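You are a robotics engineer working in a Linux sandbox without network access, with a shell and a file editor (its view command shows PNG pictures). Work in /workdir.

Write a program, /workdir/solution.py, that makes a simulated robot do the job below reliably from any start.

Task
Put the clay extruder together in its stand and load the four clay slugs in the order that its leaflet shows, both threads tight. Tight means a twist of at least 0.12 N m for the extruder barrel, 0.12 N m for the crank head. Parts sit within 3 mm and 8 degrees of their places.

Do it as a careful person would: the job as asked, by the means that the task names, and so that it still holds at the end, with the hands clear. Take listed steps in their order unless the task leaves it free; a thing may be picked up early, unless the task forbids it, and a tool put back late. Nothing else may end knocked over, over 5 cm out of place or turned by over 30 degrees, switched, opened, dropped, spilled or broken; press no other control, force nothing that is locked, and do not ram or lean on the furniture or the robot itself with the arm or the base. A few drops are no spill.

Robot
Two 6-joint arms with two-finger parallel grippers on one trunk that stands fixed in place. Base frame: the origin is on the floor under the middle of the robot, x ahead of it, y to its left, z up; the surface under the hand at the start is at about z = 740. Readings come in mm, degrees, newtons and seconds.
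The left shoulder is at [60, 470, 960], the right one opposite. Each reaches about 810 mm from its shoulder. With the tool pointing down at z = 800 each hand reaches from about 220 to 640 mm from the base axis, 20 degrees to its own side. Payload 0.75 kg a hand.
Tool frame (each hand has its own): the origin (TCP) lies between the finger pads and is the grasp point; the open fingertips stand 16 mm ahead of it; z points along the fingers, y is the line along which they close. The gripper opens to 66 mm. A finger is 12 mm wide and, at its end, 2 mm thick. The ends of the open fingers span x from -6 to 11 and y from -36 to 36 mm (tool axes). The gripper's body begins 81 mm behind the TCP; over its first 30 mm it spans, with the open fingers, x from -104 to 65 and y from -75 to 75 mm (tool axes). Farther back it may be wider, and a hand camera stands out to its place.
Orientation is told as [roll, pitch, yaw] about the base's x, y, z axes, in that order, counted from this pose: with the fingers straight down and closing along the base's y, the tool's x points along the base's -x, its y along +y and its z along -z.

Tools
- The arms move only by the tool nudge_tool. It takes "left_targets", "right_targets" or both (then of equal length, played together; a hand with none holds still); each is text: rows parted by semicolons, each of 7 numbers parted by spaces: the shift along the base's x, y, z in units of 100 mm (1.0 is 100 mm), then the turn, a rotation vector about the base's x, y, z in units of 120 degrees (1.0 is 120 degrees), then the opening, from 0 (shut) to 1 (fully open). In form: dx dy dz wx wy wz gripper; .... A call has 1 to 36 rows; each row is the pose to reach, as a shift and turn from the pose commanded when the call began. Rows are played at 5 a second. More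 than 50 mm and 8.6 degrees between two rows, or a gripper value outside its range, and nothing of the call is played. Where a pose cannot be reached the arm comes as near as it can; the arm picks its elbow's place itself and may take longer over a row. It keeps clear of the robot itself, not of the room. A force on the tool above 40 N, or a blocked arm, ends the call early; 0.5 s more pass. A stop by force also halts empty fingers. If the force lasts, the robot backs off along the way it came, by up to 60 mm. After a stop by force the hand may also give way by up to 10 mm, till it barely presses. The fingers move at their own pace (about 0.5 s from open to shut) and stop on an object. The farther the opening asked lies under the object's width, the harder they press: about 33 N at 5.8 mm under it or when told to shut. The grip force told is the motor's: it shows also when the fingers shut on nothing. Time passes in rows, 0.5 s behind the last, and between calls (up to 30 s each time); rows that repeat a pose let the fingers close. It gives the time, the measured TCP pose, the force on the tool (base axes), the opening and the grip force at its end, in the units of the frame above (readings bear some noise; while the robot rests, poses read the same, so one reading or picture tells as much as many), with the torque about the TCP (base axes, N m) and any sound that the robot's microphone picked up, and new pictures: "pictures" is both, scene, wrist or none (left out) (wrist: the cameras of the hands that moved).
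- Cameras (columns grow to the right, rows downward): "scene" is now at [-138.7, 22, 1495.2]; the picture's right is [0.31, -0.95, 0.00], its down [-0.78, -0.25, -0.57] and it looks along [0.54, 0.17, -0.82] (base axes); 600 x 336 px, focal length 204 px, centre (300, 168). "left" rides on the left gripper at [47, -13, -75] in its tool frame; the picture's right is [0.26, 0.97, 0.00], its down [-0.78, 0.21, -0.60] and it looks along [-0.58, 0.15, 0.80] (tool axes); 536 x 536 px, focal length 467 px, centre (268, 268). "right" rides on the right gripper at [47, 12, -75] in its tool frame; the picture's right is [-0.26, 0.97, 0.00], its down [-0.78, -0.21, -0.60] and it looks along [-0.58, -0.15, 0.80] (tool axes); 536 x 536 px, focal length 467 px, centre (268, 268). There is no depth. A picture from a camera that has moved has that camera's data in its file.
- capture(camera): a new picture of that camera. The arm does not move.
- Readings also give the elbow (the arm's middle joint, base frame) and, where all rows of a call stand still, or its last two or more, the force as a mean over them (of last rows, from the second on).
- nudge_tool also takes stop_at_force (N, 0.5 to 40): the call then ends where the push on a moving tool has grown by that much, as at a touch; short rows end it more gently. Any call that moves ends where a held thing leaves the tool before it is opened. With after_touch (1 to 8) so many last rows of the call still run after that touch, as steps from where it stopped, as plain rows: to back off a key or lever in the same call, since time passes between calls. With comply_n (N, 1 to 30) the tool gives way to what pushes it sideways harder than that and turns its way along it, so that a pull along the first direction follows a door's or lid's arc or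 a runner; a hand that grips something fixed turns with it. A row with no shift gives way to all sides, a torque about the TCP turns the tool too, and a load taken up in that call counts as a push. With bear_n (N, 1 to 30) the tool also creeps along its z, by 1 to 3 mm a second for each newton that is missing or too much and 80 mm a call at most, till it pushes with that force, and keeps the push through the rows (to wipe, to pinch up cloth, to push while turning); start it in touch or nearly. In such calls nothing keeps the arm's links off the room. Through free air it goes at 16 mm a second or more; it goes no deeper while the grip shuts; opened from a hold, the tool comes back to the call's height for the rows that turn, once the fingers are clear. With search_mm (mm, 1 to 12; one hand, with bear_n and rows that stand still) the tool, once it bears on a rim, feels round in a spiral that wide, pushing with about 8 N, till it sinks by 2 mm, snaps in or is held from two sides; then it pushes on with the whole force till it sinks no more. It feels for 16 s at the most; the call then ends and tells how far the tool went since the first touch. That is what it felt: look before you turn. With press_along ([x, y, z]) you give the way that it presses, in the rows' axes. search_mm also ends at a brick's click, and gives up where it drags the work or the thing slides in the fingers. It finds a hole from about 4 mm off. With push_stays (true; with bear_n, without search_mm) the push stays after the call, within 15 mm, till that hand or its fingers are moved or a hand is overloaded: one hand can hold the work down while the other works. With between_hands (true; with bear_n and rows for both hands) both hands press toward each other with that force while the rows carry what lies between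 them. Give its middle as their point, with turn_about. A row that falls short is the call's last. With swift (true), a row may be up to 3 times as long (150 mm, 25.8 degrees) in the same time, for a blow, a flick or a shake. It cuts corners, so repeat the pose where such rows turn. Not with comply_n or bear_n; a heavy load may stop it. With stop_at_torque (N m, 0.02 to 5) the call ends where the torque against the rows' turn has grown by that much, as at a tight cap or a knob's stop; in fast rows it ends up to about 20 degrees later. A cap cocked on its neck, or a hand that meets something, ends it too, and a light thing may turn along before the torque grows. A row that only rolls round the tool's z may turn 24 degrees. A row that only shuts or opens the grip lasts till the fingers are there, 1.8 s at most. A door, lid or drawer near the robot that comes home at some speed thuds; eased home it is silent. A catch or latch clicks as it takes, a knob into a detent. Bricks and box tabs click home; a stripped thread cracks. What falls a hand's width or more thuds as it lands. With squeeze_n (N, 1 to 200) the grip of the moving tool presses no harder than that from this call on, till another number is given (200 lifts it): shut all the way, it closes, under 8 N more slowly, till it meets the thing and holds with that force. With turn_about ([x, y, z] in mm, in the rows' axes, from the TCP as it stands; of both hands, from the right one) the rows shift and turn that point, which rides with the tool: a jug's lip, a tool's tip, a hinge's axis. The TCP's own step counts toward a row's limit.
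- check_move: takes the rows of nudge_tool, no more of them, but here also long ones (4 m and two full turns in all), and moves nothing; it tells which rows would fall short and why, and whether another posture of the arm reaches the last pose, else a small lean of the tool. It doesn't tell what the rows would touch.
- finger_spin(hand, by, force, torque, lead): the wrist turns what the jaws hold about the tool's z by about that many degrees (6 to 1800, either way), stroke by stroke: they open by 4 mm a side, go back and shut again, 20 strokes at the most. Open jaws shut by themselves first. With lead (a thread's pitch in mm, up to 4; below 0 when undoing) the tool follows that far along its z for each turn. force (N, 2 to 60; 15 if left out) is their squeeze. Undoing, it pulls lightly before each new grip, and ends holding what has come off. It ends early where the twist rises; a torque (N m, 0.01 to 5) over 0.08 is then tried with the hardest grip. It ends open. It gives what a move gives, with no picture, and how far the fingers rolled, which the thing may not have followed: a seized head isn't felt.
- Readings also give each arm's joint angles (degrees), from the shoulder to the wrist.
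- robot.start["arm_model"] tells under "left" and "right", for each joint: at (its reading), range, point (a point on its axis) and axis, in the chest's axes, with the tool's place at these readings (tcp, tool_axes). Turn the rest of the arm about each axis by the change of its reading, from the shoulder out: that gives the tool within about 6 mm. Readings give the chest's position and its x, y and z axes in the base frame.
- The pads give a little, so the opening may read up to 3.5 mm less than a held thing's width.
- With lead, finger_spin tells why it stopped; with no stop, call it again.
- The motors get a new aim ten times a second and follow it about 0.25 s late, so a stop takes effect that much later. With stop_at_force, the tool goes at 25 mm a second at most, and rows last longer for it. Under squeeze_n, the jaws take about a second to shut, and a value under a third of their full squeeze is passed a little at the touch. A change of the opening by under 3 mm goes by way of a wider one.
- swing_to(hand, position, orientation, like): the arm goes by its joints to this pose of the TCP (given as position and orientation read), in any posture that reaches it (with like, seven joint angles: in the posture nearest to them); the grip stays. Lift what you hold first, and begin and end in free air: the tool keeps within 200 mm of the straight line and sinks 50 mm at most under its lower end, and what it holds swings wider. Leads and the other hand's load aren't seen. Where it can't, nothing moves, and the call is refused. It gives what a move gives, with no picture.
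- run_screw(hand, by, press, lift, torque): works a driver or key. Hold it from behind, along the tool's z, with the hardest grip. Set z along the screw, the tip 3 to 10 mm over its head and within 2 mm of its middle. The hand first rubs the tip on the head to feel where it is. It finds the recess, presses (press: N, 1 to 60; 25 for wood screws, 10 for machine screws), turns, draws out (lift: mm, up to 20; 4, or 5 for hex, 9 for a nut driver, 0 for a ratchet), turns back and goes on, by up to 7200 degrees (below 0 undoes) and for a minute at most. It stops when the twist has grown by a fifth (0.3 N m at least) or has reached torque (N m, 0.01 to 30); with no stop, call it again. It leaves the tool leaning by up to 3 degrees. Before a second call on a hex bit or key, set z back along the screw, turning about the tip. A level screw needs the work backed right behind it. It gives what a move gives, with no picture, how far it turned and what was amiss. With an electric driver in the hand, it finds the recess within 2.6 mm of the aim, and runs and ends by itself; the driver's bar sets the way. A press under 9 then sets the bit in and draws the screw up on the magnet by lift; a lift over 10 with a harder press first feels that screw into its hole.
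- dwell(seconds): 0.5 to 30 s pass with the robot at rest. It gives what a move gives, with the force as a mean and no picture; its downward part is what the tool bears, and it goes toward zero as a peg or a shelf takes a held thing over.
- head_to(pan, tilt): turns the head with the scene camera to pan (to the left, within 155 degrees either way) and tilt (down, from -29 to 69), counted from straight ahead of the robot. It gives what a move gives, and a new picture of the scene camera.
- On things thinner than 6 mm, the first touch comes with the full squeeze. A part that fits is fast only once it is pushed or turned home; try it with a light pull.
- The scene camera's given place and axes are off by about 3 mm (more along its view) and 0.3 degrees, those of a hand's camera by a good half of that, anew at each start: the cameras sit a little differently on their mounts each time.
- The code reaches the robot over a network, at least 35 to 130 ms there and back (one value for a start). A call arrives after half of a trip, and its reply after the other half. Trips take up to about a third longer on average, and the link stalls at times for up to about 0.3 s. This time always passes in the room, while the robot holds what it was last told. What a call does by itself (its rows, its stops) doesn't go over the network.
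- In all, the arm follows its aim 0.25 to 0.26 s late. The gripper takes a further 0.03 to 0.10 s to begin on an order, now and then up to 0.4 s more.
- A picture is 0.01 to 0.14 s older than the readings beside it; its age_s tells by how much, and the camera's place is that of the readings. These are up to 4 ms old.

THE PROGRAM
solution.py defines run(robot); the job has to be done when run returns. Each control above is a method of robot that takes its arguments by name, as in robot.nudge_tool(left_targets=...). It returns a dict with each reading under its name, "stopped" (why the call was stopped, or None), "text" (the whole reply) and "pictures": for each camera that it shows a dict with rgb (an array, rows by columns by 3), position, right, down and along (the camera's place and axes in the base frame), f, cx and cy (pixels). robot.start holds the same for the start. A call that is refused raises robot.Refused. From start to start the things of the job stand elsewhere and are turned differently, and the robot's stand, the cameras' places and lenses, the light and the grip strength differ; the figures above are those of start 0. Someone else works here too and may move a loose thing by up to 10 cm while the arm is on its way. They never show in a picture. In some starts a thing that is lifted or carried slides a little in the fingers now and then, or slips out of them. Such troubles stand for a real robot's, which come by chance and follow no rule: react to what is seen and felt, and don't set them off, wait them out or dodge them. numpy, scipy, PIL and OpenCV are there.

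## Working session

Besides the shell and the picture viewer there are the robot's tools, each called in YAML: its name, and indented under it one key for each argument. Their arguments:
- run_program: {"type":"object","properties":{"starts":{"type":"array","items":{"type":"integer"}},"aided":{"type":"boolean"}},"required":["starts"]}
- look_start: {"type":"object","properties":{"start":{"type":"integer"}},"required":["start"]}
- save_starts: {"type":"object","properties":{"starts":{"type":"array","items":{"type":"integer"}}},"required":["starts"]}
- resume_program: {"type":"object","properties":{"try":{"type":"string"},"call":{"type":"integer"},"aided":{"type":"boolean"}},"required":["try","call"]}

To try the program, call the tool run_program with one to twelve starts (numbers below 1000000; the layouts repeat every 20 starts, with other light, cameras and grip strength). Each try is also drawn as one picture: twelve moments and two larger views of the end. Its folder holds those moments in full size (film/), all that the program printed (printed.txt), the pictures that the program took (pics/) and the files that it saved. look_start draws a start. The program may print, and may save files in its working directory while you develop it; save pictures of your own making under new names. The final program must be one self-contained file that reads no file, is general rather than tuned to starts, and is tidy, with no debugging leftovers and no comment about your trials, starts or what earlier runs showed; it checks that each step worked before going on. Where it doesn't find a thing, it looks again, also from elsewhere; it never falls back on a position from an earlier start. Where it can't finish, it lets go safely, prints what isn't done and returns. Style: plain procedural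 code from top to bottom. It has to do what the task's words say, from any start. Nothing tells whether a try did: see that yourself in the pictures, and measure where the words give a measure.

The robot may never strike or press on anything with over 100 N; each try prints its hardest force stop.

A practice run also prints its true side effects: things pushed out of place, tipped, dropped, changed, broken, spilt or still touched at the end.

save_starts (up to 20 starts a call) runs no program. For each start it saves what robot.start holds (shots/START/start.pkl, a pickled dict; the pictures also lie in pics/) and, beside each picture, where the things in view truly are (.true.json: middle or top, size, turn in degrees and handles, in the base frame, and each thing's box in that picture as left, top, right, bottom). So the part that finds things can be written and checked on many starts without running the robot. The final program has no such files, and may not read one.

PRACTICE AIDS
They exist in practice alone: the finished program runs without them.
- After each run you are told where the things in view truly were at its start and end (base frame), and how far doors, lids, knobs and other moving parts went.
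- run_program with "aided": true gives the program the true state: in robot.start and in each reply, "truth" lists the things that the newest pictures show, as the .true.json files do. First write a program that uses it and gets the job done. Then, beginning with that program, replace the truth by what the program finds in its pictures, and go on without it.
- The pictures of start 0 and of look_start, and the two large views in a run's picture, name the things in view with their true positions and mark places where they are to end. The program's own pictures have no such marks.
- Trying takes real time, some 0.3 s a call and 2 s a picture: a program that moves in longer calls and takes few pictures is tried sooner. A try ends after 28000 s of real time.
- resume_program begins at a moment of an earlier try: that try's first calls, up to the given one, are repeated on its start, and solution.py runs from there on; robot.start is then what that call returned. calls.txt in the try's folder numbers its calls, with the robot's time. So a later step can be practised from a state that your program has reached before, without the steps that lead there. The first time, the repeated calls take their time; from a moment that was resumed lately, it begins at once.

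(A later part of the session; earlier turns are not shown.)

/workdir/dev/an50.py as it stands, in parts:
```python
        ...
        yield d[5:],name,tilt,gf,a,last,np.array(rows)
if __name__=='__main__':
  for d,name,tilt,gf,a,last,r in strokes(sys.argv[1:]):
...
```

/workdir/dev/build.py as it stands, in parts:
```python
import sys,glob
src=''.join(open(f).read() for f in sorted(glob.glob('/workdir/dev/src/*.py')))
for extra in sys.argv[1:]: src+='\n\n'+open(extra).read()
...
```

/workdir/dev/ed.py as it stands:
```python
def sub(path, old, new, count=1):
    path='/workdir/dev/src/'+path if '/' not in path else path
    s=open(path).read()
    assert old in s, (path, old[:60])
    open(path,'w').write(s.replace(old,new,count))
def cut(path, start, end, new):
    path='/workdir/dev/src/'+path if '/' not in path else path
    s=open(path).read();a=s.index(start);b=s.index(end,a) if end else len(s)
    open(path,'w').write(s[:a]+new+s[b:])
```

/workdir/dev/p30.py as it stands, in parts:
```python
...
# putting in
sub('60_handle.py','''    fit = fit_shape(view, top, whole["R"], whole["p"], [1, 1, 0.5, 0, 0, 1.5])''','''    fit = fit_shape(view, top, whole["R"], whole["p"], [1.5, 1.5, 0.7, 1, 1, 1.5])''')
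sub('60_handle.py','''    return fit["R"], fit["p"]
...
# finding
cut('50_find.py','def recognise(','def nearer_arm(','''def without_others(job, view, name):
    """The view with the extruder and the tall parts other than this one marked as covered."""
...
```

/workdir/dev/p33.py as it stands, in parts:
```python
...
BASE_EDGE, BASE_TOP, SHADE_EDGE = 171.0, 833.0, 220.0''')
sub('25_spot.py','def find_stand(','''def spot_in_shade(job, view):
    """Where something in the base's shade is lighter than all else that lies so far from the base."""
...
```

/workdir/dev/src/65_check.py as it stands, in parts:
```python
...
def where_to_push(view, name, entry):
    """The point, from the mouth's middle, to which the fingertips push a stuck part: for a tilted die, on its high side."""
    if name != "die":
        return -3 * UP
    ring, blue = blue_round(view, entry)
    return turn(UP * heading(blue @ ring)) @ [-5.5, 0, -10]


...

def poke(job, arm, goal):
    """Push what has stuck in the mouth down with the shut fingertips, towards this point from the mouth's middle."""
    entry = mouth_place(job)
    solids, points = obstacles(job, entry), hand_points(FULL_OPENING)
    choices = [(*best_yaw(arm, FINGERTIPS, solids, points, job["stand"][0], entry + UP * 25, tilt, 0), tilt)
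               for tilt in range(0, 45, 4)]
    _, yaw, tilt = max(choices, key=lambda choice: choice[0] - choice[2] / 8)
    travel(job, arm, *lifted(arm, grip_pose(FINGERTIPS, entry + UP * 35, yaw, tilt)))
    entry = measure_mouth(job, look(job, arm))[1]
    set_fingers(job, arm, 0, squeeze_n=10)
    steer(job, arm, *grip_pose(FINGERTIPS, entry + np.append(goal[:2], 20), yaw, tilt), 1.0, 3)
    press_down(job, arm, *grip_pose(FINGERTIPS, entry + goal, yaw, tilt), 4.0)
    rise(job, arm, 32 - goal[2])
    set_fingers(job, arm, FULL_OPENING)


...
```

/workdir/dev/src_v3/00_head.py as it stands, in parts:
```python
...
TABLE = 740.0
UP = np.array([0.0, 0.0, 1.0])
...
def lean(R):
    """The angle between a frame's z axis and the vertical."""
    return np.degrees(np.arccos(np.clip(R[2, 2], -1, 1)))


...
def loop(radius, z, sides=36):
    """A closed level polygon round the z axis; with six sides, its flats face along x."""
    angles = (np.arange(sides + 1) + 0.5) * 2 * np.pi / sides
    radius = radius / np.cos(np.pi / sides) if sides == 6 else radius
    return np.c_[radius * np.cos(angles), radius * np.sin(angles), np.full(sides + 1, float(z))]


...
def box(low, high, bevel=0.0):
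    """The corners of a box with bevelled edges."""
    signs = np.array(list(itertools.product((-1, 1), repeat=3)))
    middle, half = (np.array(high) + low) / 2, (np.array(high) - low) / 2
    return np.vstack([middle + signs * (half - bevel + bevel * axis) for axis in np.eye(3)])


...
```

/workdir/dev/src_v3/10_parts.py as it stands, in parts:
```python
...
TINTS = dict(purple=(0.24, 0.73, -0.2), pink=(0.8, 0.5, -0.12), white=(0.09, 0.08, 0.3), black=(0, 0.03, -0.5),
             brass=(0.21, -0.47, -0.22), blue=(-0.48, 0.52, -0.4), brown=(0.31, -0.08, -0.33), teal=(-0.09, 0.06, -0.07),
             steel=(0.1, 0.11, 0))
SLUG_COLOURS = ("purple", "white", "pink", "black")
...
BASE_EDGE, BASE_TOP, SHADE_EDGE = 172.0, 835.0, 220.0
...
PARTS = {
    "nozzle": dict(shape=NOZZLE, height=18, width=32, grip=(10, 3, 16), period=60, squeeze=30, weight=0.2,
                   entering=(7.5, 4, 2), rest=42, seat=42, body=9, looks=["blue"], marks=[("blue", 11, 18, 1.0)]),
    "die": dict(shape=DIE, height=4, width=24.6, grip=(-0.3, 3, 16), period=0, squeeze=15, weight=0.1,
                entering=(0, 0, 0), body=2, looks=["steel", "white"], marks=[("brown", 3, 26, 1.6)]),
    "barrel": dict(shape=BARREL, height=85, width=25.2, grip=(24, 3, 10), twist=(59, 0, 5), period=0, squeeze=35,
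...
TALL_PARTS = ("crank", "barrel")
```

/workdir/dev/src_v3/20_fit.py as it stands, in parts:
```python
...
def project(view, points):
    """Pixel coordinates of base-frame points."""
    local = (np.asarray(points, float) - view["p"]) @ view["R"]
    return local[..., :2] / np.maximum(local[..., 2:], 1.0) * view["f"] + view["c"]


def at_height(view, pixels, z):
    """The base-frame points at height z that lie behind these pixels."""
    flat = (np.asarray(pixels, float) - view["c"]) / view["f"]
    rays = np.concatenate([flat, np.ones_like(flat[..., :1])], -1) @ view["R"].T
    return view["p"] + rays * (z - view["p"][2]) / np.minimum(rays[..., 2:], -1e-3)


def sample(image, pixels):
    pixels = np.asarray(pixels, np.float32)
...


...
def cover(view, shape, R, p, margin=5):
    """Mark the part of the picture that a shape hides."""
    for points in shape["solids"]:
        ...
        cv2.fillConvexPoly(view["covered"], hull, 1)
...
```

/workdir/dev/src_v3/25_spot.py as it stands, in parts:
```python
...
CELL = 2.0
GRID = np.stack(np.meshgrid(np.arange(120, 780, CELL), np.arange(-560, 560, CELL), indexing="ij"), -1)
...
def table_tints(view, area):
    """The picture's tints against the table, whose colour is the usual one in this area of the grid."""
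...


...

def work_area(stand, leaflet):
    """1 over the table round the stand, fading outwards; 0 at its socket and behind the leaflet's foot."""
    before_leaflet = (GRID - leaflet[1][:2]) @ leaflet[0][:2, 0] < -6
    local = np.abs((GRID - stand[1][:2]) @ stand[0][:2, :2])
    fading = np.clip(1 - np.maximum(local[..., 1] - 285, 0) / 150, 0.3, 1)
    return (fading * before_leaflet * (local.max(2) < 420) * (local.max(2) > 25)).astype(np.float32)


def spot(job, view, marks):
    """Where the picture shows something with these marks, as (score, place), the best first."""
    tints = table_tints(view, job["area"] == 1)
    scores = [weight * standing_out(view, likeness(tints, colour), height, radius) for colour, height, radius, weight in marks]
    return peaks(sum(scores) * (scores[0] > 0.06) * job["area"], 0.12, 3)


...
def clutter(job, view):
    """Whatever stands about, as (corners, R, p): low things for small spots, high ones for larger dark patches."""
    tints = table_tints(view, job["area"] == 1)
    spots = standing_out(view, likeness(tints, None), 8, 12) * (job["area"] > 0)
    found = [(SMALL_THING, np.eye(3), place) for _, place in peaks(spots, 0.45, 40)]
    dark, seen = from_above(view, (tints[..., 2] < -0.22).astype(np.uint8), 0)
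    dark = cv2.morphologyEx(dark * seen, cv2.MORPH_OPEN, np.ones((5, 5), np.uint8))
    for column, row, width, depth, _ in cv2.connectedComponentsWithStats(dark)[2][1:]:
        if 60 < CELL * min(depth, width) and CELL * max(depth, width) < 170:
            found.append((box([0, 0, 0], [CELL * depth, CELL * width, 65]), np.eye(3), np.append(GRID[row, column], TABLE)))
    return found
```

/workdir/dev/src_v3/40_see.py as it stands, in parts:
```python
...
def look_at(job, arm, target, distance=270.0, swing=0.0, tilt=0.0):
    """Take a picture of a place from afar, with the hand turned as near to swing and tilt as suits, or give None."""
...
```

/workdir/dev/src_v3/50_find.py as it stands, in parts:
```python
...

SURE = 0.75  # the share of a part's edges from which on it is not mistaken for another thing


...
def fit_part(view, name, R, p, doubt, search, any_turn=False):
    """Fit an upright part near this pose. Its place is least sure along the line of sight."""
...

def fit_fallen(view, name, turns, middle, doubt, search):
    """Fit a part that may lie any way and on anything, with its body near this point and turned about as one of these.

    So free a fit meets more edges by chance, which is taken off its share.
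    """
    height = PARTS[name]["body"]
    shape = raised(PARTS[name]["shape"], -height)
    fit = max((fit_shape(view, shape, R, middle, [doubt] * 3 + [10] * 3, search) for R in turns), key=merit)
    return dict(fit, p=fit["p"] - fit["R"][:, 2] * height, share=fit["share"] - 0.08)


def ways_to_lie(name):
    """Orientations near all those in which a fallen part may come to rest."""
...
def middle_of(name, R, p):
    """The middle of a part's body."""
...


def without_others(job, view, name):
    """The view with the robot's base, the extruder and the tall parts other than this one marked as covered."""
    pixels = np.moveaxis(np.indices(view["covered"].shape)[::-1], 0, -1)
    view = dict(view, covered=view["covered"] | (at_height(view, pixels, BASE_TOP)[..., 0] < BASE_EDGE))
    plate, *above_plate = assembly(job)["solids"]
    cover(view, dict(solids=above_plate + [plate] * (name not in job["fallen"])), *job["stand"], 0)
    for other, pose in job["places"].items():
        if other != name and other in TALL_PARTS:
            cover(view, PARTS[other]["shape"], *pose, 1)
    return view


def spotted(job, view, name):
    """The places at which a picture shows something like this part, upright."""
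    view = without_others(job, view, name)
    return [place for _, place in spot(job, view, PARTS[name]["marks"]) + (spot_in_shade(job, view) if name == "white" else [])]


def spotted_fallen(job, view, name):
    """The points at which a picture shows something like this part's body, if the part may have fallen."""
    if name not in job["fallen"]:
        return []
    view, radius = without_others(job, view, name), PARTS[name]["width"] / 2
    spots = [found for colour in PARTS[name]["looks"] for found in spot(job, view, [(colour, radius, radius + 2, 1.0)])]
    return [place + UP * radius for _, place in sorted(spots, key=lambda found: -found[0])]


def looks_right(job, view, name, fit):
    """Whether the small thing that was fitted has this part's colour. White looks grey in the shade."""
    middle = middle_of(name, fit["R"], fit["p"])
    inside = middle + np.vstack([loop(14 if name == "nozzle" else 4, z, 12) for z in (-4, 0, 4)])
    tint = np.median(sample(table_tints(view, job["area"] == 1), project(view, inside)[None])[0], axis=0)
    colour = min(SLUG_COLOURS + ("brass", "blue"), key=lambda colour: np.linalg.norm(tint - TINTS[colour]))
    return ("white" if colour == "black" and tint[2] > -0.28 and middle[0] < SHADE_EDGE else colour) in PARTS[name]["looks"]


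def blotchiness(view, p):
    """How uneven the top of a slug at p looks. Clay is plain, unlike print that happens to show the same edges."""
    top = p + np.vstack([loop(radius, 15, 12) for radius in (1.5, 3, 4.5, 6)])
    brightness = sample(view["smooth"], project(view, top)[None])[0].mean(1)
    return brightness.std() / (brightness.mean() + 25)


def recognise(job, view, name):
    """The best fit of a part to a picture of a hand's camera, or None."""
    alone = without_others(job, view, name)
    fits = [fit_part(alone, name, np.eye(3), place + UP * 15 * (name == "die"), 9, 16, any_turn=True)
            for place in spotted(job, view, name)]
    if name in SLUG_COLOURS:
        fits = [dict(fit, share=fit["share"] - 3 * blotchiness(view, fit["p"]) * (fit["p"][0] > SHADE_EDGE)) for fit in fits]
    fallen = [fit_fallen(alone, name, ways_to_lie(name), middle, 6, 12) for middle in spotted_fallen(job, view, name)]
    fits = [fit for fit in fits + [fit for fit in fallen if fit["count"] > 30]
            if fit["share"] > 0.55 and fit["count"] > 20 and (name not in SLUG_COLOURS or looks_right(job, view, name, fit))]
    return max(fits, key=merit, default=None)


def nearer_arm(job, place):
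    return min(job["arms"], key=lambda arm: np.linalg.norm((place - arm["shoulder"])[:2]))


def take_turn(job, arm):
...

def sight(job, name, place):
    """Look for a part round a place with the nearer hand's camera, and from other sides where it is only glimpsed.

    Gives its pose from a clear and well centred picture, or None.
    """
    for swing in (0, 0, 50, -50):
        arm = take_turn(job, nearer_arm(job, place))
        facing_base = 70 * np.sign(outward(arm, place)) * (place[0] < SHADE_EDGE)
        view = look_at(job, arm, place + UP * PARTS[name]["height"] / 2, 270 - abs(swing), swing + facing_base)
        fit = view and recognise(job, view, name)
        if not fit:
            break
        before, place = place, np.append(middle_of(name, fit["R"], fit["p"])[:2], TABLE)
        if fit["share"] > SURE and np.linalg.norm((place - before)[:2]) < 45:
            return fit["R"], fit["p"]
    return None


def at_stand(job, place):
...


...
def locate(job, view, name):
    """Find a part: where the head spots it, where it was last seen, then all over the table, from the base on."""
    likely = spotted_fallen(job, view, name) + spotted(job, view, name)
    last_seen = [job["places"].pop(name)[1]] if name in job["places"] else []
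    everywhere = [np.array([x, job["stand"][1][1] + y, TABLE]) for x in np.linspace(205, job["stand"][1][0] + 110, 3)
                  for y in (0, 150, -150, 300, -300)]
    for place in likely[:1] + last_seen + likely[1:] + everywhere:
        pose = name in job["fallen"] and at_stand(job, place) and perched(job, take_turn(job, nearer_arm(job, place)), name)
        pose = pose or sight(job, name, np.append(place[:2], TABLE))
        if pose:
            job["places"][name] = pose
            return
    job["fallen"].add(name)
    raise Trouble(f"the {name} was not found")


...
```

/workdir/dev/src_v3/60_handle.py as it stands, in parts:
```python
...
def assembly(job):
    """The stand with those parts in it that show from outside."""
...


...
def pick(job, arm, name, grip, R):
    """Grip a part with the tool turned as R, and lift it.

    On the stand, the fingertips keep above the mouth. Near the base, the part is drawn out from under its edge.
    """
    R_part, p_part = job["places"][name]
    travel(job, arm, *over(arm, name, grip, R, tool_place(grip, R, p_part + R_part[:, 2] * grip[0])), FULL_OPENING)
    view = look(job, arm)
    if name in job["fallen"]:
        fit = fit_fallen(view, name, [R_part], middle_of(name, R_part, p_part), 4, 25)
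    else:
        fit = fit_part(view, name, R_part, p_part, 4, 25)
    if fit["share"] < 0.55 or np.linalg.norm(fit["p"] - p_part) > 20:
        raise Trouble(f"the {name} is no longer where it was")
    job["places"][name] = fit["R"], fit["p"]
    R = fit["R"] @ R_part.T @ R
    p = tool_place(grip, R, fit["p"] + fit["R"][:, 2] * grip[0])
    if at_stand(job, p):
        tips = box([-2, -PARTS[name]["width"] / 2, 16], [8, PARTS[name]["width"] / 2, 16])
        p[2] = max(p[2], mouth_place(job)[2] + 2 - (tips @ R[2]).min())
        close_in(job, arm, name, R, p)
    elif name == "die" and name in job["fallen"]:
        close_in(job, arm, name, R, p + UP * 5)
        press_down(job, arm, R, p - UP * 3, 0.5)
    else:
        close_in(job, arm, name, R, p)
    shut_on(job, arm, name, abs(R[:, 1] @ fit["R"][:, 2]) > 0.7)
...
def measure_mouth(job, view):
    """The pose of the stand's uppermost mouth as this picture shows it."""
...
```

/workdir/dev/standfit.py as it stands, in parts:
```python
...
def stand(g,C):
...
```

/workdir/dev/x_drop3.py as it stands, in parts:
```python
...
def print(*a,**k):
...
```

resume_program:
  try: "038_start237"
  call: 137
  aided: true

```text
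start 237: the program ran to its end; ended at 365 s after 23 calls; force stops 0; side effects: none; picture: runs/039_start237/film.png
truly, at the start (base frame, mm): extruder nozzle middle [284.0, -110.0, 749.0], turned 69.0 degrees; die disc middle [380.0, -232.0, 757.0], turned -109.0 degrees; purple clay slug middle [519.0, -51.0, 747.0], turned 174.0 degrees; white clay slug middle [478.0, 200.0, 747.0], turned -57.0 degrees; pink clay slug middle [334.0, 46.0, 747.0], turned -67.0 degrees; black clay slug middle [460.0, 117.0, 747.0], turned -64.0 degrees; brass piston middle [342.0, 146.0, 748.0], turned -1.0 degrees; extruder barrel middle [528.0, -93.0, 783.0], turned 1.0 degrees; crank head middle [415.0, 123.0, 779.0], turned -1.0 degrees; label middle [393.0, 323.0, 802.0], turned -90.0 degrees; label stand middle [395.0, 323.0, 771.0], turned -90.0 degrees; extruder stand middle [425.0, -15.0, 765.0], turned -90.0 degrees; die rest middle [380.0, -232.0, 747.0], turned -109.0 degrees; pink mailer right inner wall middle [343.0, 413.0, 741.0], turned to -0.0 degrees (shut 90.0, open 0.0); oval teal stone middle [365.0, -335.0, 745.0], turned -90.0 degrees; small daisy stone middle [330.0, -382.0, 745.0], turned -70.0 degrees
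truly, at the end (base frame, mm): extruder nozzle middle [425.0, -15.0, 791.0], turned 30.0 degrees; die disc middle [424.0, -16.0, 788.0], turned 111.0 degrees; purple clay slug middle [519.0, -51.0, 747.0], turned 174.0 degrees; white clay slug middle [478.0, 200.0, 747.0], turned -57.0 degrees; pink clay slug middle [334.0, 46.0, 747.0], turned -67.0 degrees; black clay slug middle [460.0, 117.0, 747.0], turned -64.0 degrees; brass piston middle [342.0, 146.0, 748.0], turned -1.0 degrees; extruder barrel middle [528.0, -93.0, 783.0], turned 1.0 degrees; crank head middle [415.0, 123.0, 779.0], turned -1.0 degrees; extruder stand middle [425.0, -15.0, 765.0], turned -90.0 degrees; die rest middle [379.0, -234.0, 747.0], turned -109.0 degrees; extruder leaflet middle [678.0, -23.0, 873.0], turned -85.0 degrees; label middle [393.0, 323.0, 802.0], turned -90.0 degrees; pink mailer right outer wall middle [343.0, 475.0, 741.0], turned to -0.0 degrees (shut 90.0, open 0.0); pink mailer right wall top middle [343.0, 444.0, 741.0], turned to -0.0 degrees (shut 90.0, open 0.0); pink mailer right inner wall middle [343.0, 413.0, 741.0], turned to -0.0 degrees (shut 90.0, open 0.0)
truly, parts that move: pink mailer right inner wall turns from 90 (shut) to 0 (open) degrees: -0 at the start, -0 to -0 on the way, -0 at the end; pink mailer right outer wall turns from 90 (shut) to 0 (open) degrees: -0 at the start, -0 to -0 on the way, -0 at the end; pink mailer right front ear turns from 90 (shut) to 0 (open) degrees: -0 at the start, -0 to -0 on the way, -0 at the end; pink mailer right back ear turns from 90 (shut) to 0 (open) degrees: 0 at the start, 0 to 0 on the way, 0 at the end; pink mailer right lid wing turns from 90 (shut) to 0 (open) degrees: 0 at the start, 0 to 0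 on the way, 0 at the end; pink mailer right wall top turns from 90 (shut) to 0 (open) degrees: -0 at the start, -0 to -0 on the way, -0 at the end
OK
```

```bash
cd /workdir; grep -E "poke|down|perched|PRINT" runs/039_start237/log.txt | cut -c1-200; python3 - <<'E'
import cv2,numpy as np,glob
fs=sorted(glob.glob('/workdir/runs/039_start237/ov/*measure_mouth.png'))
cv2.imwrite('/workdir/view/tmp.png',np.hstack([cv2.imread(f) for f in fs[:4]]))
print(fs)
E
grep -c . dev/src/65_check.py; grep -n "where_to_push" dev/src/*.py
```

```text
 143  326.1   perched  right die -> None
 143  326.1 poke  right [ -3.5  -4.3 -10. ]
 156  354.7   down 0:-1.6,-1.4,19.8 0:-1.2,-1.9,11.8 0:0.2,0.2,10.7 0:0.2,0.2,10.5 0.5:0.5,-0.3,10.0 1:0.7,-0.5,9.9 2:0.8,-0.7,9.6 4:-0.3,-0.7,1.1 4:0.3,0.1,0.6
 160  364.8 PRINT OK
['/workdir/runs/039_start237/ov/0141_001_measure_mouth.png', '/workdir/runs/039_start237/ov/0145_006_measure_mouth.png', '/workdir/runs/039_start237/ov/0160_007_measure_mouth.png']
95
dev/src/65_check.py:71:def where_to_push(view, name, entry):
dev/src/65_check.py:109:        poke(job, arm, where_to_push(view, name, entry))
```

View /workdir/view/tmp.png

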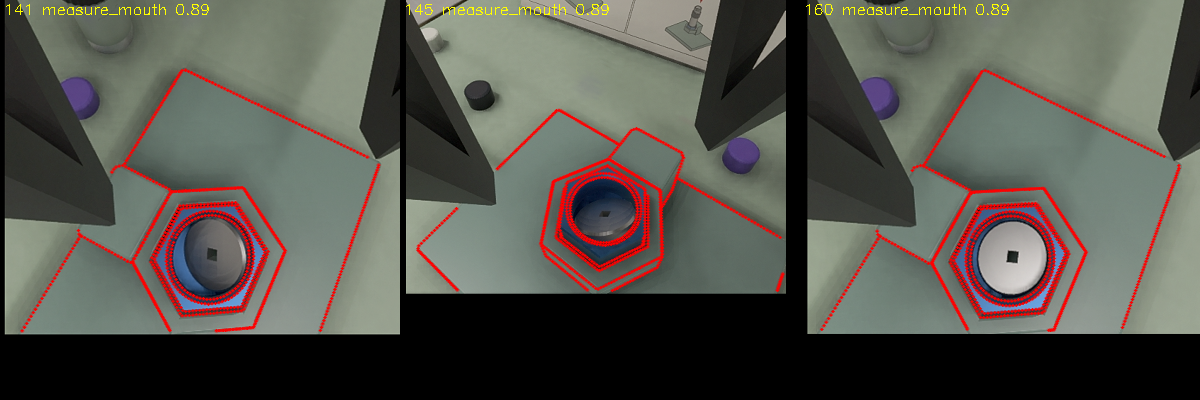

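```bash
cd /workdir/dev; cat > p50.py <<'E'
from ed import *
sub('65_check.py','''def poke(job, arm, goal):''','''def poke(job, arm, goal, hardest):''')
sub('65_check.py','entry + goal, yaw, tilt), 4.0)','entry + goal, yaw, tilt), hardest)')
sub('65_check.py','poke(job, arm, where_to_push(view, name, entry))','poke(job, arm, where_to_push(view, name, entry), 8 if name == "die" else 4)')

cut('25_spot.py','def work_area(','def spot(','''def work_area(stand, leaflet):
    """1 over the table round the stand, fading outwards; 0 at its socket and behind the leaflet, and low beside that."""
    behind, aside = np.moveaxis((GRID - leaflet[1][:2]) @ leaflet[0][:2, :2], -1, 0)
    open_table = np.where(behind < -6, 1, 0.5 * (behind < 90) * (np.abs(np.abs(aside) - 275) < 60))
    local = np.abs((GRID - stand[1][:2]) @ stand[0][:2, :2])
    fading = np.clip(1 - np.maximum(local[..., 1] - 285, 0) / 150, 0.3, 1)
    return (fading * open_table * (local.max(2) < 420) * (local.max(2) > 25)).astype(np.float32)


''')
sub('25_spot.py','''            found.append((box([0, 0, 0], [CELL * depth, CELL * width, 65]), np.eye(3), np.append(GRID[row, column], TABLE)))''',
'''            corner = np.append(GRID[row, column], TABLE)
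            found.append((box(corner, corner + [CELL * depth, CELL * width, 65]), np.eye(3), np.zeros(3)))''')

sub('50_find.py','''SURE = 0.75  # the share of a part's edges from which on it is not mistaken for another thing
''','''PLATE_TOP, POST_TOP = 14.0, 51.0
''')
sub('50_find.py','''def fit_fallen(''','''def is_sure(fit):
    """Whether so much of a part's edges was met that it is not mistaken for another thing."""
    return fit["share"] > (0.75 if fit["count"] < 120 else 0.62)


def fit_fallen(''')
sub('50_find.py','R, middle, [doubt] * 3 + [10] * 3, search)','R, middle, [doubt, doubt, 3, 10, 10, 10], search)')
cut('50_find.py','def without_others(','def spotted(','''def without_others(job, view, name):
    """The view with the robot's base, the extruder and the tall parts other than this one marked as covered.

    A fallen part may lie on the stand's plate or post, so these stay free then.
    """
    pixels = np.moveaxis(np.indices(view["covered"].shape)[::-1], 0, -1)
    view = dict(view, covered=view["covered"] | (at_height(view, pixels, BASE_TOP)[..., 0] < BASE_EDGE))
    plate, socket, post, *parts = assembly(job)["solids"]
    cover(view, dict(solids=[socket] + parts + [plate, post] * (name not in job["fallen"])), *job["stand"], 0)
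    for other, pose in job["places"].items():
        if other != name and other in TALL_PARTS:
            cover(view, PARTS[other]["shape"], *pose, 1)
    return view


def levels_under(job, point):
    """The heights over the table of the surfaces on which something may rest whose middle is over this point."""
    local = ((point - job["stand"][1]) @ job["stand"][0])[:2]
    off_plate, off_post = (np.abs(local) - [54.6, 75]).max(), (np.abs(local - [34.3, 0]) - [12.3, 14]).max()
    return [level for level, fits in ((0, off_plate > -3), (PLATE_TOP, off_plate < 5), (POST_TOP, off_post < 5)) if fits]


def lying_height(name):
    """About how high a fallen part's body lies over what it rests on."""
    return min(PARTS[name]["width"] / 2, 0.6 * PARTS[name]["height"])


''')
cut('50_find.py','def spotted_fallen(','def blotchiness(','''def spotted_fallen(job, view, name):
    """The points at which a picture shows something like this part's body, if the part may have fallen."""
    if name not in job["fallen"]:
        return []
    view, height, radius = without_others(job, view, name), lying_height(name), PARTS[name]["width"] / 2 + 2
    spots = [found for colour in PARTS[name]["looks"] for found in spot(job, view, [(colour, height, radius, 1.0)])]
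    points = [(level, at_height(view, project(view, place + UP * height), TABLE + level + height))
              for _, place in sorted(spots, key=lambda found: -found[0]) for level in (0, PLATE_TOP, POST_TOP)]
    return [point for level, point in points if level in levels_under(job, point)]


def looks_right(job, view, name, fit):
    """Whether the small thing that was fitted has this part's colour. White looks grey in the shade."""
    middle = middle_of(name, fit["R"], fit["p"])
    inside = middle + np.vstack([loop(14 if name == "nozzle" else 4, z, 12) for z in (-4, 0, 4)])
    tint = np.median(sample(table_tints(view, job["area"] == 1), project(view, inside)[None])[0], axis=0)
    colour = min(SLUG_COLOURS + ("brass", "blue"), key=lambda colour: np.linalg.norm(tint - TINTS[colour]))
    grey = colour == "black" and tint[2] > -0.28 and middle[0] < SHADE_EDGE and "white" not in job["put_in"]
    return ("white" if grey else colour) in PARTS[name]["looks"]


''')
cut('50_find.py','def recognise(','def nearer_arm(','''def recognise(job, view, name):
    """The best fit of a part to a picture of a hand's camera, or None."""
    alone, middles = without_others(job, view, name), spotted_fallen(job, view, name)
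    places = [place + UP * 15 * (name == "die") for place in spotted(job, view, name)]
    if name not in TALL_PARTS:
        places = [place for place in places if 0 in levels_under(job, place)]
        places += [middle - UP * lying_height(name) for middle in middles]
    fits = [fit_part(alone, name, np.eye(3), place, 9, 16, any_turn=True) for place in places]
    if name in SLUG_COLOURS:
        fits = [dict(fit, share=fit["share"] - 3 * blotchiness(view, fit["p"]) * (fit["p"][0] > SHADE_EDGE)) for fit in fits]
    fits += [fit_fallen(alone, name, ways_to_lie(name), middle, 6, 12) for middle in middles]
    fits = [fit for fit in fits if fit["share"] > 0.55 and fit["count"] > (30 if middles else 20)
            and (name not in SLUG_COLOURS or looks_right(job, view, name, fit))]
    return max(fits, key=merit, default=None)


''')
sub('50_find.py','''        view = look_at(job, arm, place + UP * PARTS[name]["height"] / 2, 270 - abs(swing), swing + facing_base)''',
'''        target = np.append(place[:2], TABLE + levels_under(job, place)[-1] + PARTS[name]["height"] / 2)
        view = look_at(job, arm, target, 270 - abs(swing), swing + facing_base)''')
sub('50_find.py','''        before, place = place, np.append(middle_of(name, fit["R"], fit["p"])[:2], TABLE)
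        if fit["share"] > SURE and''','''        before, place = place, middle_of(name, fit["R"], fit["p"])
        if is_sure(fit) and''')
sub('50_find.py','sight(job, name, np.append(place[:2], TABLE))','sight(job, name, place)')
sub('60_handle.py','''    if name in job["fallen"]:
        fit = fit_fallen(view''','''    if name in job["fallen"] and (lean(R_part) > 2 or at_stand(job, p_part)):
        fit = fit_fallen(view''')
sub('60_handle.py','''    if at_stand(job, p):
        tips''','''    if at_stand(job, middle_of(name, fit["R"], fit["p"])):
        tips''')
E
python3 p50.py; cat > t_drop.py <<'E'
# offline: recognise on saved hand views of dropped parts
import sys,glob,pickle,time,numpy as np
for f in sorted(glob.glob('/workdir/dev/src/*.py')): exec(open(f).read())
np.set_printoptions(precision=0,suppress=True)
NAMES={'nozzle':'extruder nozzle','die':'die disc','barrel':'extruder barrel','piston':'brass piston','crank':'crank head',**{c:c+' clay slug' for c in SLUG_COLOURS}}
def load(f):
    d=pickle.load(open(f,'rb'));v=d['view'];v['smooth']=cv2.GaussianBlur(v['rgb'].astype(np.float32),(0,0),0.6)
    d['job']['area']=work_area(d['job']['stand'],d['job']['leaflet']);return d
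def one(f):
    d=load(f);name=d['name'];t=d['truth'].get(NAMES[name]);job=d['job'];v=d['view']
    if not t or name not in job['fallen'] or name in job['put_in']: return None
    c=np.array(t['centre']);tag='%s %s %s t%s'%(f.split('/')[-3][4:].replace('start',''),f[-8:-4],name,t.get('tilt'))
    if d['kind']=='scene':
        L=spotted_fallen(job,v,name)+spotted(job,v,name)
        return tag+' SCENE %s rank %s'%(c,next((i for i,p in enumerate(L) if np.linalg.norm((p-c)[:2])<45),None))
    t0=time.time();fit=recognise(job,v,name)
    def s(fit):
        if not fit: return '-'
        m=fit['p']+fit['R'][:,2]*PARTS[name]['height']/2;e=m-c
        return '%.2f/%d%s lean %.0f '%(fit['share'],fit['count'],'*' if is_sure(fit) else '',lean(fit['R']))+(str(e) if np.linalg.norm(e)<30 else 'FALSE')
    return tag+' %s old %s | new %s (%.0fs)'%('in' if t['n']==d['n'] else 'out',s(d['fit']),s(fit),time.time()-t0)
if __name__=='__main__':
    from multiprocessing import Pool
    cv2.setNumThreads(1)
    fs=sorted(sum([glob.glob('/workdir/runs/%s*/drops/*.pkl'%a) for a in sys.argv[1:]],[]))
    with Pool(2) as P:
        for r in P.imap(one,fs):
            if r: print(r,flush=True)
E
cd ..; export OMP_NUM_THREADS=1 OPENBLAS_NUM_THREADS=1; ls runs/038*/drops/*.pkl | wc -l; timeout 560 python3 dev/t_drop.py 038 > /tmp/td.txt; grep -v "old - | new -" /tmp/td.txt | grep -v "rank 0" | awk '!(/crank/ && $2>540) && !(/237/ && /die/ && $2>235)' | cut -c1-150
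```

```text
225
204 0085 die t0 SCENE [478. -82. 757.] rank 2
204 0090 die t0 in old 0.98/42* lean 0 [ 1.  3. -2.] | new 0.98/42* lean 0 [ 1.  3. -2.] (0s)
204 0174 purple t90 in old 0.92/47* lean 94 [-0.  1.  3.] | new 0.90/47* lean 94 [0. 2. 2.] (0s)
204 0194 purple t0 in old 0.96/51* lean 0 [-1.  1.  1.] | new 0.96/51* lean 0 [-1.  1.  1.] (0s)
204 0204 purple t0 in old 0.92/52* lean 0 [-0. -1.  1.] | new 0.92/52* lean 0 [-0. -1.  1.] (0s)
204 0246 white t0 in old 0.87/55* lean 1 [-3.  3.  1.] | new 0.87/55* lean 1 [-4.  3.  1.] (1s)
204 0285 pink t0 in old 0.96/53* lean 0 [-2.  4.  1.] | new 0.96/53* lean 0 [-2.  4.  1.] (0s)
204 0336 black t0 in old 0.95/54* lean 0 [-3.  3. -1.] | new 0.95/54* lean 0 [-3.  3. -1.] (1s)
204 0421 crank t0 in old 0.99/153* lean 0 [-4.  3.  0.] | new 0.99/152* lean 0 [-4.  3.  0.] (1s)
211 0082 die t0 SCENE [ 313. -197.  757.] rank 6
211 0084 die t0 in old 0.94/47* lean 0 [-3. -1. -1.] | new 0.94/47* lean 0 [-3. -1. -1.] (1s)
211 0086 die t0 in old 0.93/40* lean 0 [-3.  2. -4.] | new 1.00/38* lean 0 [  1.   7. -14.] (1s)
211 0135 barrel t0 SCENE [400. -12. 797.] rank 2
211 0137 barrel t0 in old 0.87/76* lean 0 [ 5.  5. -9.] | new 0.87/76* lean 0 [ 5.  5. -9.] (1s)
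211 0139 barrel t0 in old 0.88/156* lean 0 [-2.  1. -5.] | new 0.88/156* lean 0 [-2.  1. -5.] (1s)
211 0190 purple t180 in old 0.93/54* lean 0 [-4.  0.  1.] | new 0.93/54* lean 0 [-4.  0.  1.] (0s)
211 0265 pink t180 in old 0.94/54* lean 0 [-5. -0.  1.] | new 0.94/54* lean 0 [-5. -0.  1.] (0s)
211 0307 black t180 SCENE [ 198. -153.  747.] rank None
211 0309 black t180 in old 0.64/46 lean 92 FALSE | new 0.61/46 lean 92 FALSE (1s)
211 0314 black t180 out old 0.70/34 lean 91 FALSE | new 0.67/34 lean 88 FALSE (1s)
211 0317 black t180 out old 0.58/37 lean 91 FALSE | new - (1s)
211 0319 black t180 out old 0.63/56 lean 96 FALSE | new 0.57/46 lean 85 FALSE (1s)
211 0326 black t180 in old 0.87/39* lean 0 [-6.  2. -1.] | new 0.87/39* lean 0 [-6.  2. -1.] (1s)
211 0328 black t180 in old - | new 0.92/53* lean 0 [-5. -0.  1.] (1s)
211 0331 black t180 in old 0.63/46 lean 93 FALSE | new 0.66/46 lean 92 FALSE (1s)
211 0333 black t180 in old - | new 0.57/48 lean 101 FALSE (1s)
211 0336 black t180 in old 0.87/39* lean 0 [-6.  2. -1.] | new 0.92/39* lean 7 [-5. -2.  3.] (1s)
211 0338 black t180 in old - | new 0.90/53* lean 0 [-5. -1.  1.] (1s)
211 0340 black t180 in old 0.85/41* lean 0 [-5. -1.  0.] | new 0.85/41* lean 0 [-5. -1.  0.] (1s)
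211 0342 black t180 in old - | new 0.92/53* lean 0 [-5. -0.  1.] (1s)
211 0344 black t180 in old 0.97/34* lean 0 [-6. -0.  1.] | new 0.97/34* lean 0 [-6. -0.  1.] (1s)
211 0346 black t180 in old - | new 0.92/53* lean 0 [-5. -0.  1.] (1s)
211 0358 black t180 in old 0.92/39* lean 0 [-5.  0. -0.] | new 0.92/39* lean 0 [-5.  0. -0.] (1s)
211 0360 black t180 in old - | new 0.92/53* lean 0 [-6. -0.  0.] (1s)
211 0362 black t180 in old 0.64/37 lean 2 FALSE | new 0.61/37 lean 3 FALSE (1s)
211 0370 black t180 in old - | new 0.55/39 lean 0 FALSE (1s)
211 0378 black t180 out old 0.56/43 lean 91 FALSE | new 0.60/44 lean 93 FALSE (1s)
211 0380 black t180 out old 0.73/35 lean 90 FALSE | new 0.71/35 lean 90 FALSE (1s)
211 0383 black t180 out old 0.67/49 lean 65 FALSE | new - (1s)
211 0425 piston t0 SCENE [405. -65. 799.] rank None
211 0427 piston t0 out old 0.61/53 lean 0 FALSE | new 0.61/53 lean 0 FALSE (0s)
211 0433 piston t0 in old - | new 0.97/32* lean 0 [-4. -1.  0.] (0s)
211 0451 piston t0 in old - | new 0.86/38* lean 57 [-3.  2. -0.] (0s)
211 0454 piston t0 in old 0.58/25 lean 0 FALSE | new 0.98/40* lean 0 [-5. -0. -1.] (1s)
211 0457 piston t0 in old - | new 0.94/36* lean 0 [-4.  0. -0.] (1s)
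211 0459 piston t0 in old - | new 0.90/41* lean 0 [-4. -1. -1.] (0s)
211 0467 piston t0 in old - | new 1.00/31* lean 0 [-5.  1.  1.] (0s)
211 0520 crank t89 in old 0.69/158* lean 94 [-3. -1. -1.] | new 0.69/158* lean 94 [-3. -0. -1.] (1s)
211 0522 crank t89 in old 0.67/154* lean 94 [-3. -1. -1.] | new 0.67/154* lean 94 [-2. -1. -2.] (1s)
211 0524 crank t89 in old 0.58/164 lean 97 [-4.  6. -9.] | new 0.55/164 lean 98 [-4.  6. -8.] (2s)
211 0532 crank t89 in old 0.65/152* lean 96 [-2. -0. -3.] | new 0.64/152* lean 96 [-2. -0. -3.] (1s)
211 0534 crank t89 in old 0.68/151* lean 95 [-2. -1. -2.] | new 0.68/153* lean 94 [-2. -1. -2.] (1s)
211 0536 crank t89 in old 0.71/168* lean 92 [ -2.   5. -10.] | new 0.63/166* lean 95 [-3.  4. -7.] (2s)
237 0056 nozzle t0 in old 0.87/126* lean 0 [1. 3. 1.] | new 0.87/126* lean 0 [1. 3. 1.] (1s)
237 0104 die t180 SCENE [ 436. -196.  742.] rank 7
237 0106 die t180 in old 0.57/39 lean 4 FALSE | new 0.60/39 lean 0 FALSE (1s)
237 0108 die t180 in old 0.58/39 lean 5 FALSE | new 0.61/38 lean 0 FALSE (1s)
237 0110 die t180 in old 0.60/45 lean 25 FALSE | new 0.59/44 lean 13 FALSE (1s)
237 0112 die t180 in old 0.64/44 lean 33 FALSE | new 0.58/44 lean 0 FALSE (1s)
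237 0115 die t180 in old 0.88/37* lean 0 [-3.  6. 13.] | new 0.97/36* lean 0 [ 3.  3. -0.] (1s)
237 0117 die t180 in old 0.92/39* lean 3 [-4.  1. 10.] | new 0.97/38* lean 0 [0. 3. 1.] (1s)
237 0222 die t149 SCENE [423. -16. 793.] rank None
237 0224 die t149 in old 0.59/39 lean 5 FALSE | new 0.62/39 lean 0 FALSE (1s)
237 0226 die t149 in old - | new 0.63/38 lean 0 FALSE (1s)
237 0231 die t149 in old 0.67/31 lean 29 FALSE | new - (1s)
237 0234 die t149 in old 0.59/39 lean 3 FALSE | new 0.64/38 lean 0 FALSE (1s)
237 0396 purple t180 in old 0.88/53* lean 0 [-0.  6.  0.] | new 0.90/52* lean 0 [ 0.  6. -0.] (0s)
237 0437 white t180 in old 0.89/54* lean 6 [-3.  7.  0.] | new 0.88/55* lean 4 [-3.  7.  1.] (1s)
237 0481 pink t0 in old 0.90/53* lean 2 [-1.  5.  1.] | new 0.90/53* lean 3 [-1.  4.  1.] (0s)
237 0553 piston t0 in old 0.76/52* lean 0 [  6.  -1. -14.] | new 0.88/56* lean 0 [-1.  5.  1.] (0s)
237 0563 piston t0 in old 0.79/52* lean 6 [  7.  -1. -15.] | new 0.93/55* lean 0 [-1.  5.  1.] (0s)
237 0573 piston t0 in old 0.85/47* lean 96 [  7.  -1. -14.] | new 0.90/55* lean 0 [-1.  5.  1.] (0s)
237 0577 piston t0 in old 0.83/47* lean 96 [  7.  -1. -14.] | new 0.90/56* lean 0 [-1.  5.  1.] (0s)
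237 0581 piston t0 in old 0.82/47* lean 95 [  7.  -1. -15.] | new 0.91/55* lean 0 [-1.  5.  1.] (0s)
238 0051 nozzle t0 in old 0.89/123* lean 0 [2. 1. 2.] | new 0.89/123* lean 0 [2. 1. 2.] (1s)
238 0091 die t0 SCENE [606. -36. 757.] rank 6
238 0093 die t0 in old 0.62/40 lean 6 FALSE | new 0.65/39 lean 0 FALSE (1s)
238 0095 die t0 in old 0.95/22* lean 0 [-3.  4.  0.] | new 0.62/38 lean 0 FALSE (1s)
238 0098 die t0 in old 1.00/43* lean 0 [2. 1. 1.] | new 1.00/43* lean 0 [2. 1. 1.] (1s)
238 0139 barrel t89 SCENE [ 375. -194.  754.] rank 1
238 0141 barrel t89 in old 0.66/60 lean 88 FALSE | new 0.60/59 lean 85 FALSE (1s)
238 0148 barrel t89 in old 0.62/75 lean 0 FALSE | new 0.62/75 lean 0 FALSE (1s)
238 0150 barrel t89 in old 0.58/31 lean 0 FALSE | new 0.58/31 lean 0 FALSE (1s)
238 0152 barrel t89 in old 0.71/89 lean 0 FALSE | new 0.69/95 lean 0 FALSE (1s)
238 0160 barrel t89 in old 0.56/133 lean 90 [ 2. -4. -2.] | new 0.59/133 lean 90 [ 2. -4. -2.] (1s)
238 0174 barrel t89 in old 0.59/85 lean 0 FALSE | new 0.59/85 lean 0 FALSE (1s)
238 0177 barrel t89 in old 0.89/87* lean 88 [-2.  8.  3.] | new 0.88/82* lean 89 [ 6. -9. -6.] (1s)
238 0180 barrel t89 in old 0.58/169 lean 89 [ 3. -8. -4.] | new 0.58/40 lean 90 FALSE (1s)
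238 0182 barrel t89 in old 0.79/166* lean 86 [ 2. -1.  1.] | new 0.80/164* lean 86 [ 2. -1.  1.] (1s)
238 0202 barrel t0 SCENE [ 498. -213.  783.] rank 1
238 0207 barrel t0 in old 0.96/150* lean 0 [ 2.  1. -1.] | new 0.96/150* lean 0 [ 2.  1. -1.] (1s)
238 0257 purple t90 in old 0.90/49* lean 95 [ 1. -0.  1.] | new 0.90/48* lean 95 [ 1. -0.  1.] (0s)
238 0279 purple t180 in old 0.97/53* lean 0 [2. 1. 1.] | new 0.97/53* lean 0 [2. 1. 1.] (1s)
238 0322 white t180 in old 0.93/54* lean 0 [-1.  2.  1.] | new 0.93/54* lean 0 [-1.  2.  1.] (1s)
238 0390 black t90 in old 0.89/47* lean 88 [-1.  2. -2.] | new 0.89/47* lean 92 [-2.  2. -1.] (1s)
238 0405 black t90 in old 0.89/47* lean 92 [-2.  2. -1.] | new 0.89/47* lean 92 [-2.  2. -1.] (1s)
238 0414 black t90 in old 0.88/47* lean 92 [-2.  1. -2.] | new 0.89/47* lean 92 [-2.  1. -1.] (1s)
238 0421 black t90 SCENE [415. 326. 749.] rank 1
238 0423 black t90 in old 0.92/45* lean 88 [-2.  2. -2.] | new 0.92/45* lean 88 [-2.  2. -1.] (1s)
238 0425 black t90 in old 0.89/47* lean 89 [-2.  1. -1.] | new 0.90/47* lean 88 [-2.  1. -2.] (1s)
238 0464 piston t0 in old 1.00/52* lean 0 [ 0. -0.  1.] | new 1.00/52* lean 0 [ 0. -0.  1.] (0s)
238 0504 crank t0 in old 0.99/155* lean 0 [ 0.  3. -1.] | new 0.99/155* lean 0 [ 0.  3. -1.] (1s)
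```

```bash
cd /workdir; wc -l dev/src/*.py; ls dev | tr '\n' ' '; ls runs | tail -20
```

```text
   96 dev/src/00_head.py
   61 dev/src/10_parts.py
  137 dev/src/20_fit.py
  142 dev/src/25_spot.py
  209 dev/src/30_arm.py
  112 dev/src/35_clear.py
  136 dev/src/40_see.py
  221 dev/src/50_find.py
  308 dev/src/60_handle.py
  118 dev/src/65_check.py
  107 dev/src/70_screw.py
   88 dev/src/80_run.py
 1735 total
an1.py an10.py an11.py an12.py an13.py an14.py an15.py an16.py an18.py an18b.py an19.py an2.py an20.py an21.py an22.py an23.py an24.py an25.py an26.py an27.py an3.py an30.py an31.py an32.pkl an32.py an33.py an34.py an35.py an36.py an37.py an38.py an4.py an40.py an41.pkl an41.py an42.py an43.py an44.py an5.py an50.py an51.py an6.py an7.py an8.py an9.py build.py calfit.py calib.pkl calls.py cj.py cl.py crop.py dbg.py dr.py e1.py e2.py e3.py e4.py e_survey.py ed.py exp1.py exp2.py exp3.py fing.py fingerfit.py kin.py lg.sh mont.py ov.py p30.py p31.py p32.py p33.py p34.py p35.py p36.py p37.py p38.py p48.py p49.py p50.py partfit.py partfit2.py pics.py plot.py shapefit.py show.py src src_v1 src_v2 src_v3 standfit.py standfit2.py standposes.pkl t.py t_drop.py t_leaf.py t_plan.py t_plan2.py t_scene.py t_spot.py table.py vis0.py x1.py x_ck.py x_drop.py x_drop3.py x_res.py x_settle.py zoom.py zoom2.py 036_start221
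036_start222
036_start223
036_start226
036_start228
036_start229
036_start232
036_start234
036_start237
036_start238
036_start239
037_start221
037_start229
037_start237
037_start238
038_start204
038_start211
038_start237
038_start238
039_start237
```

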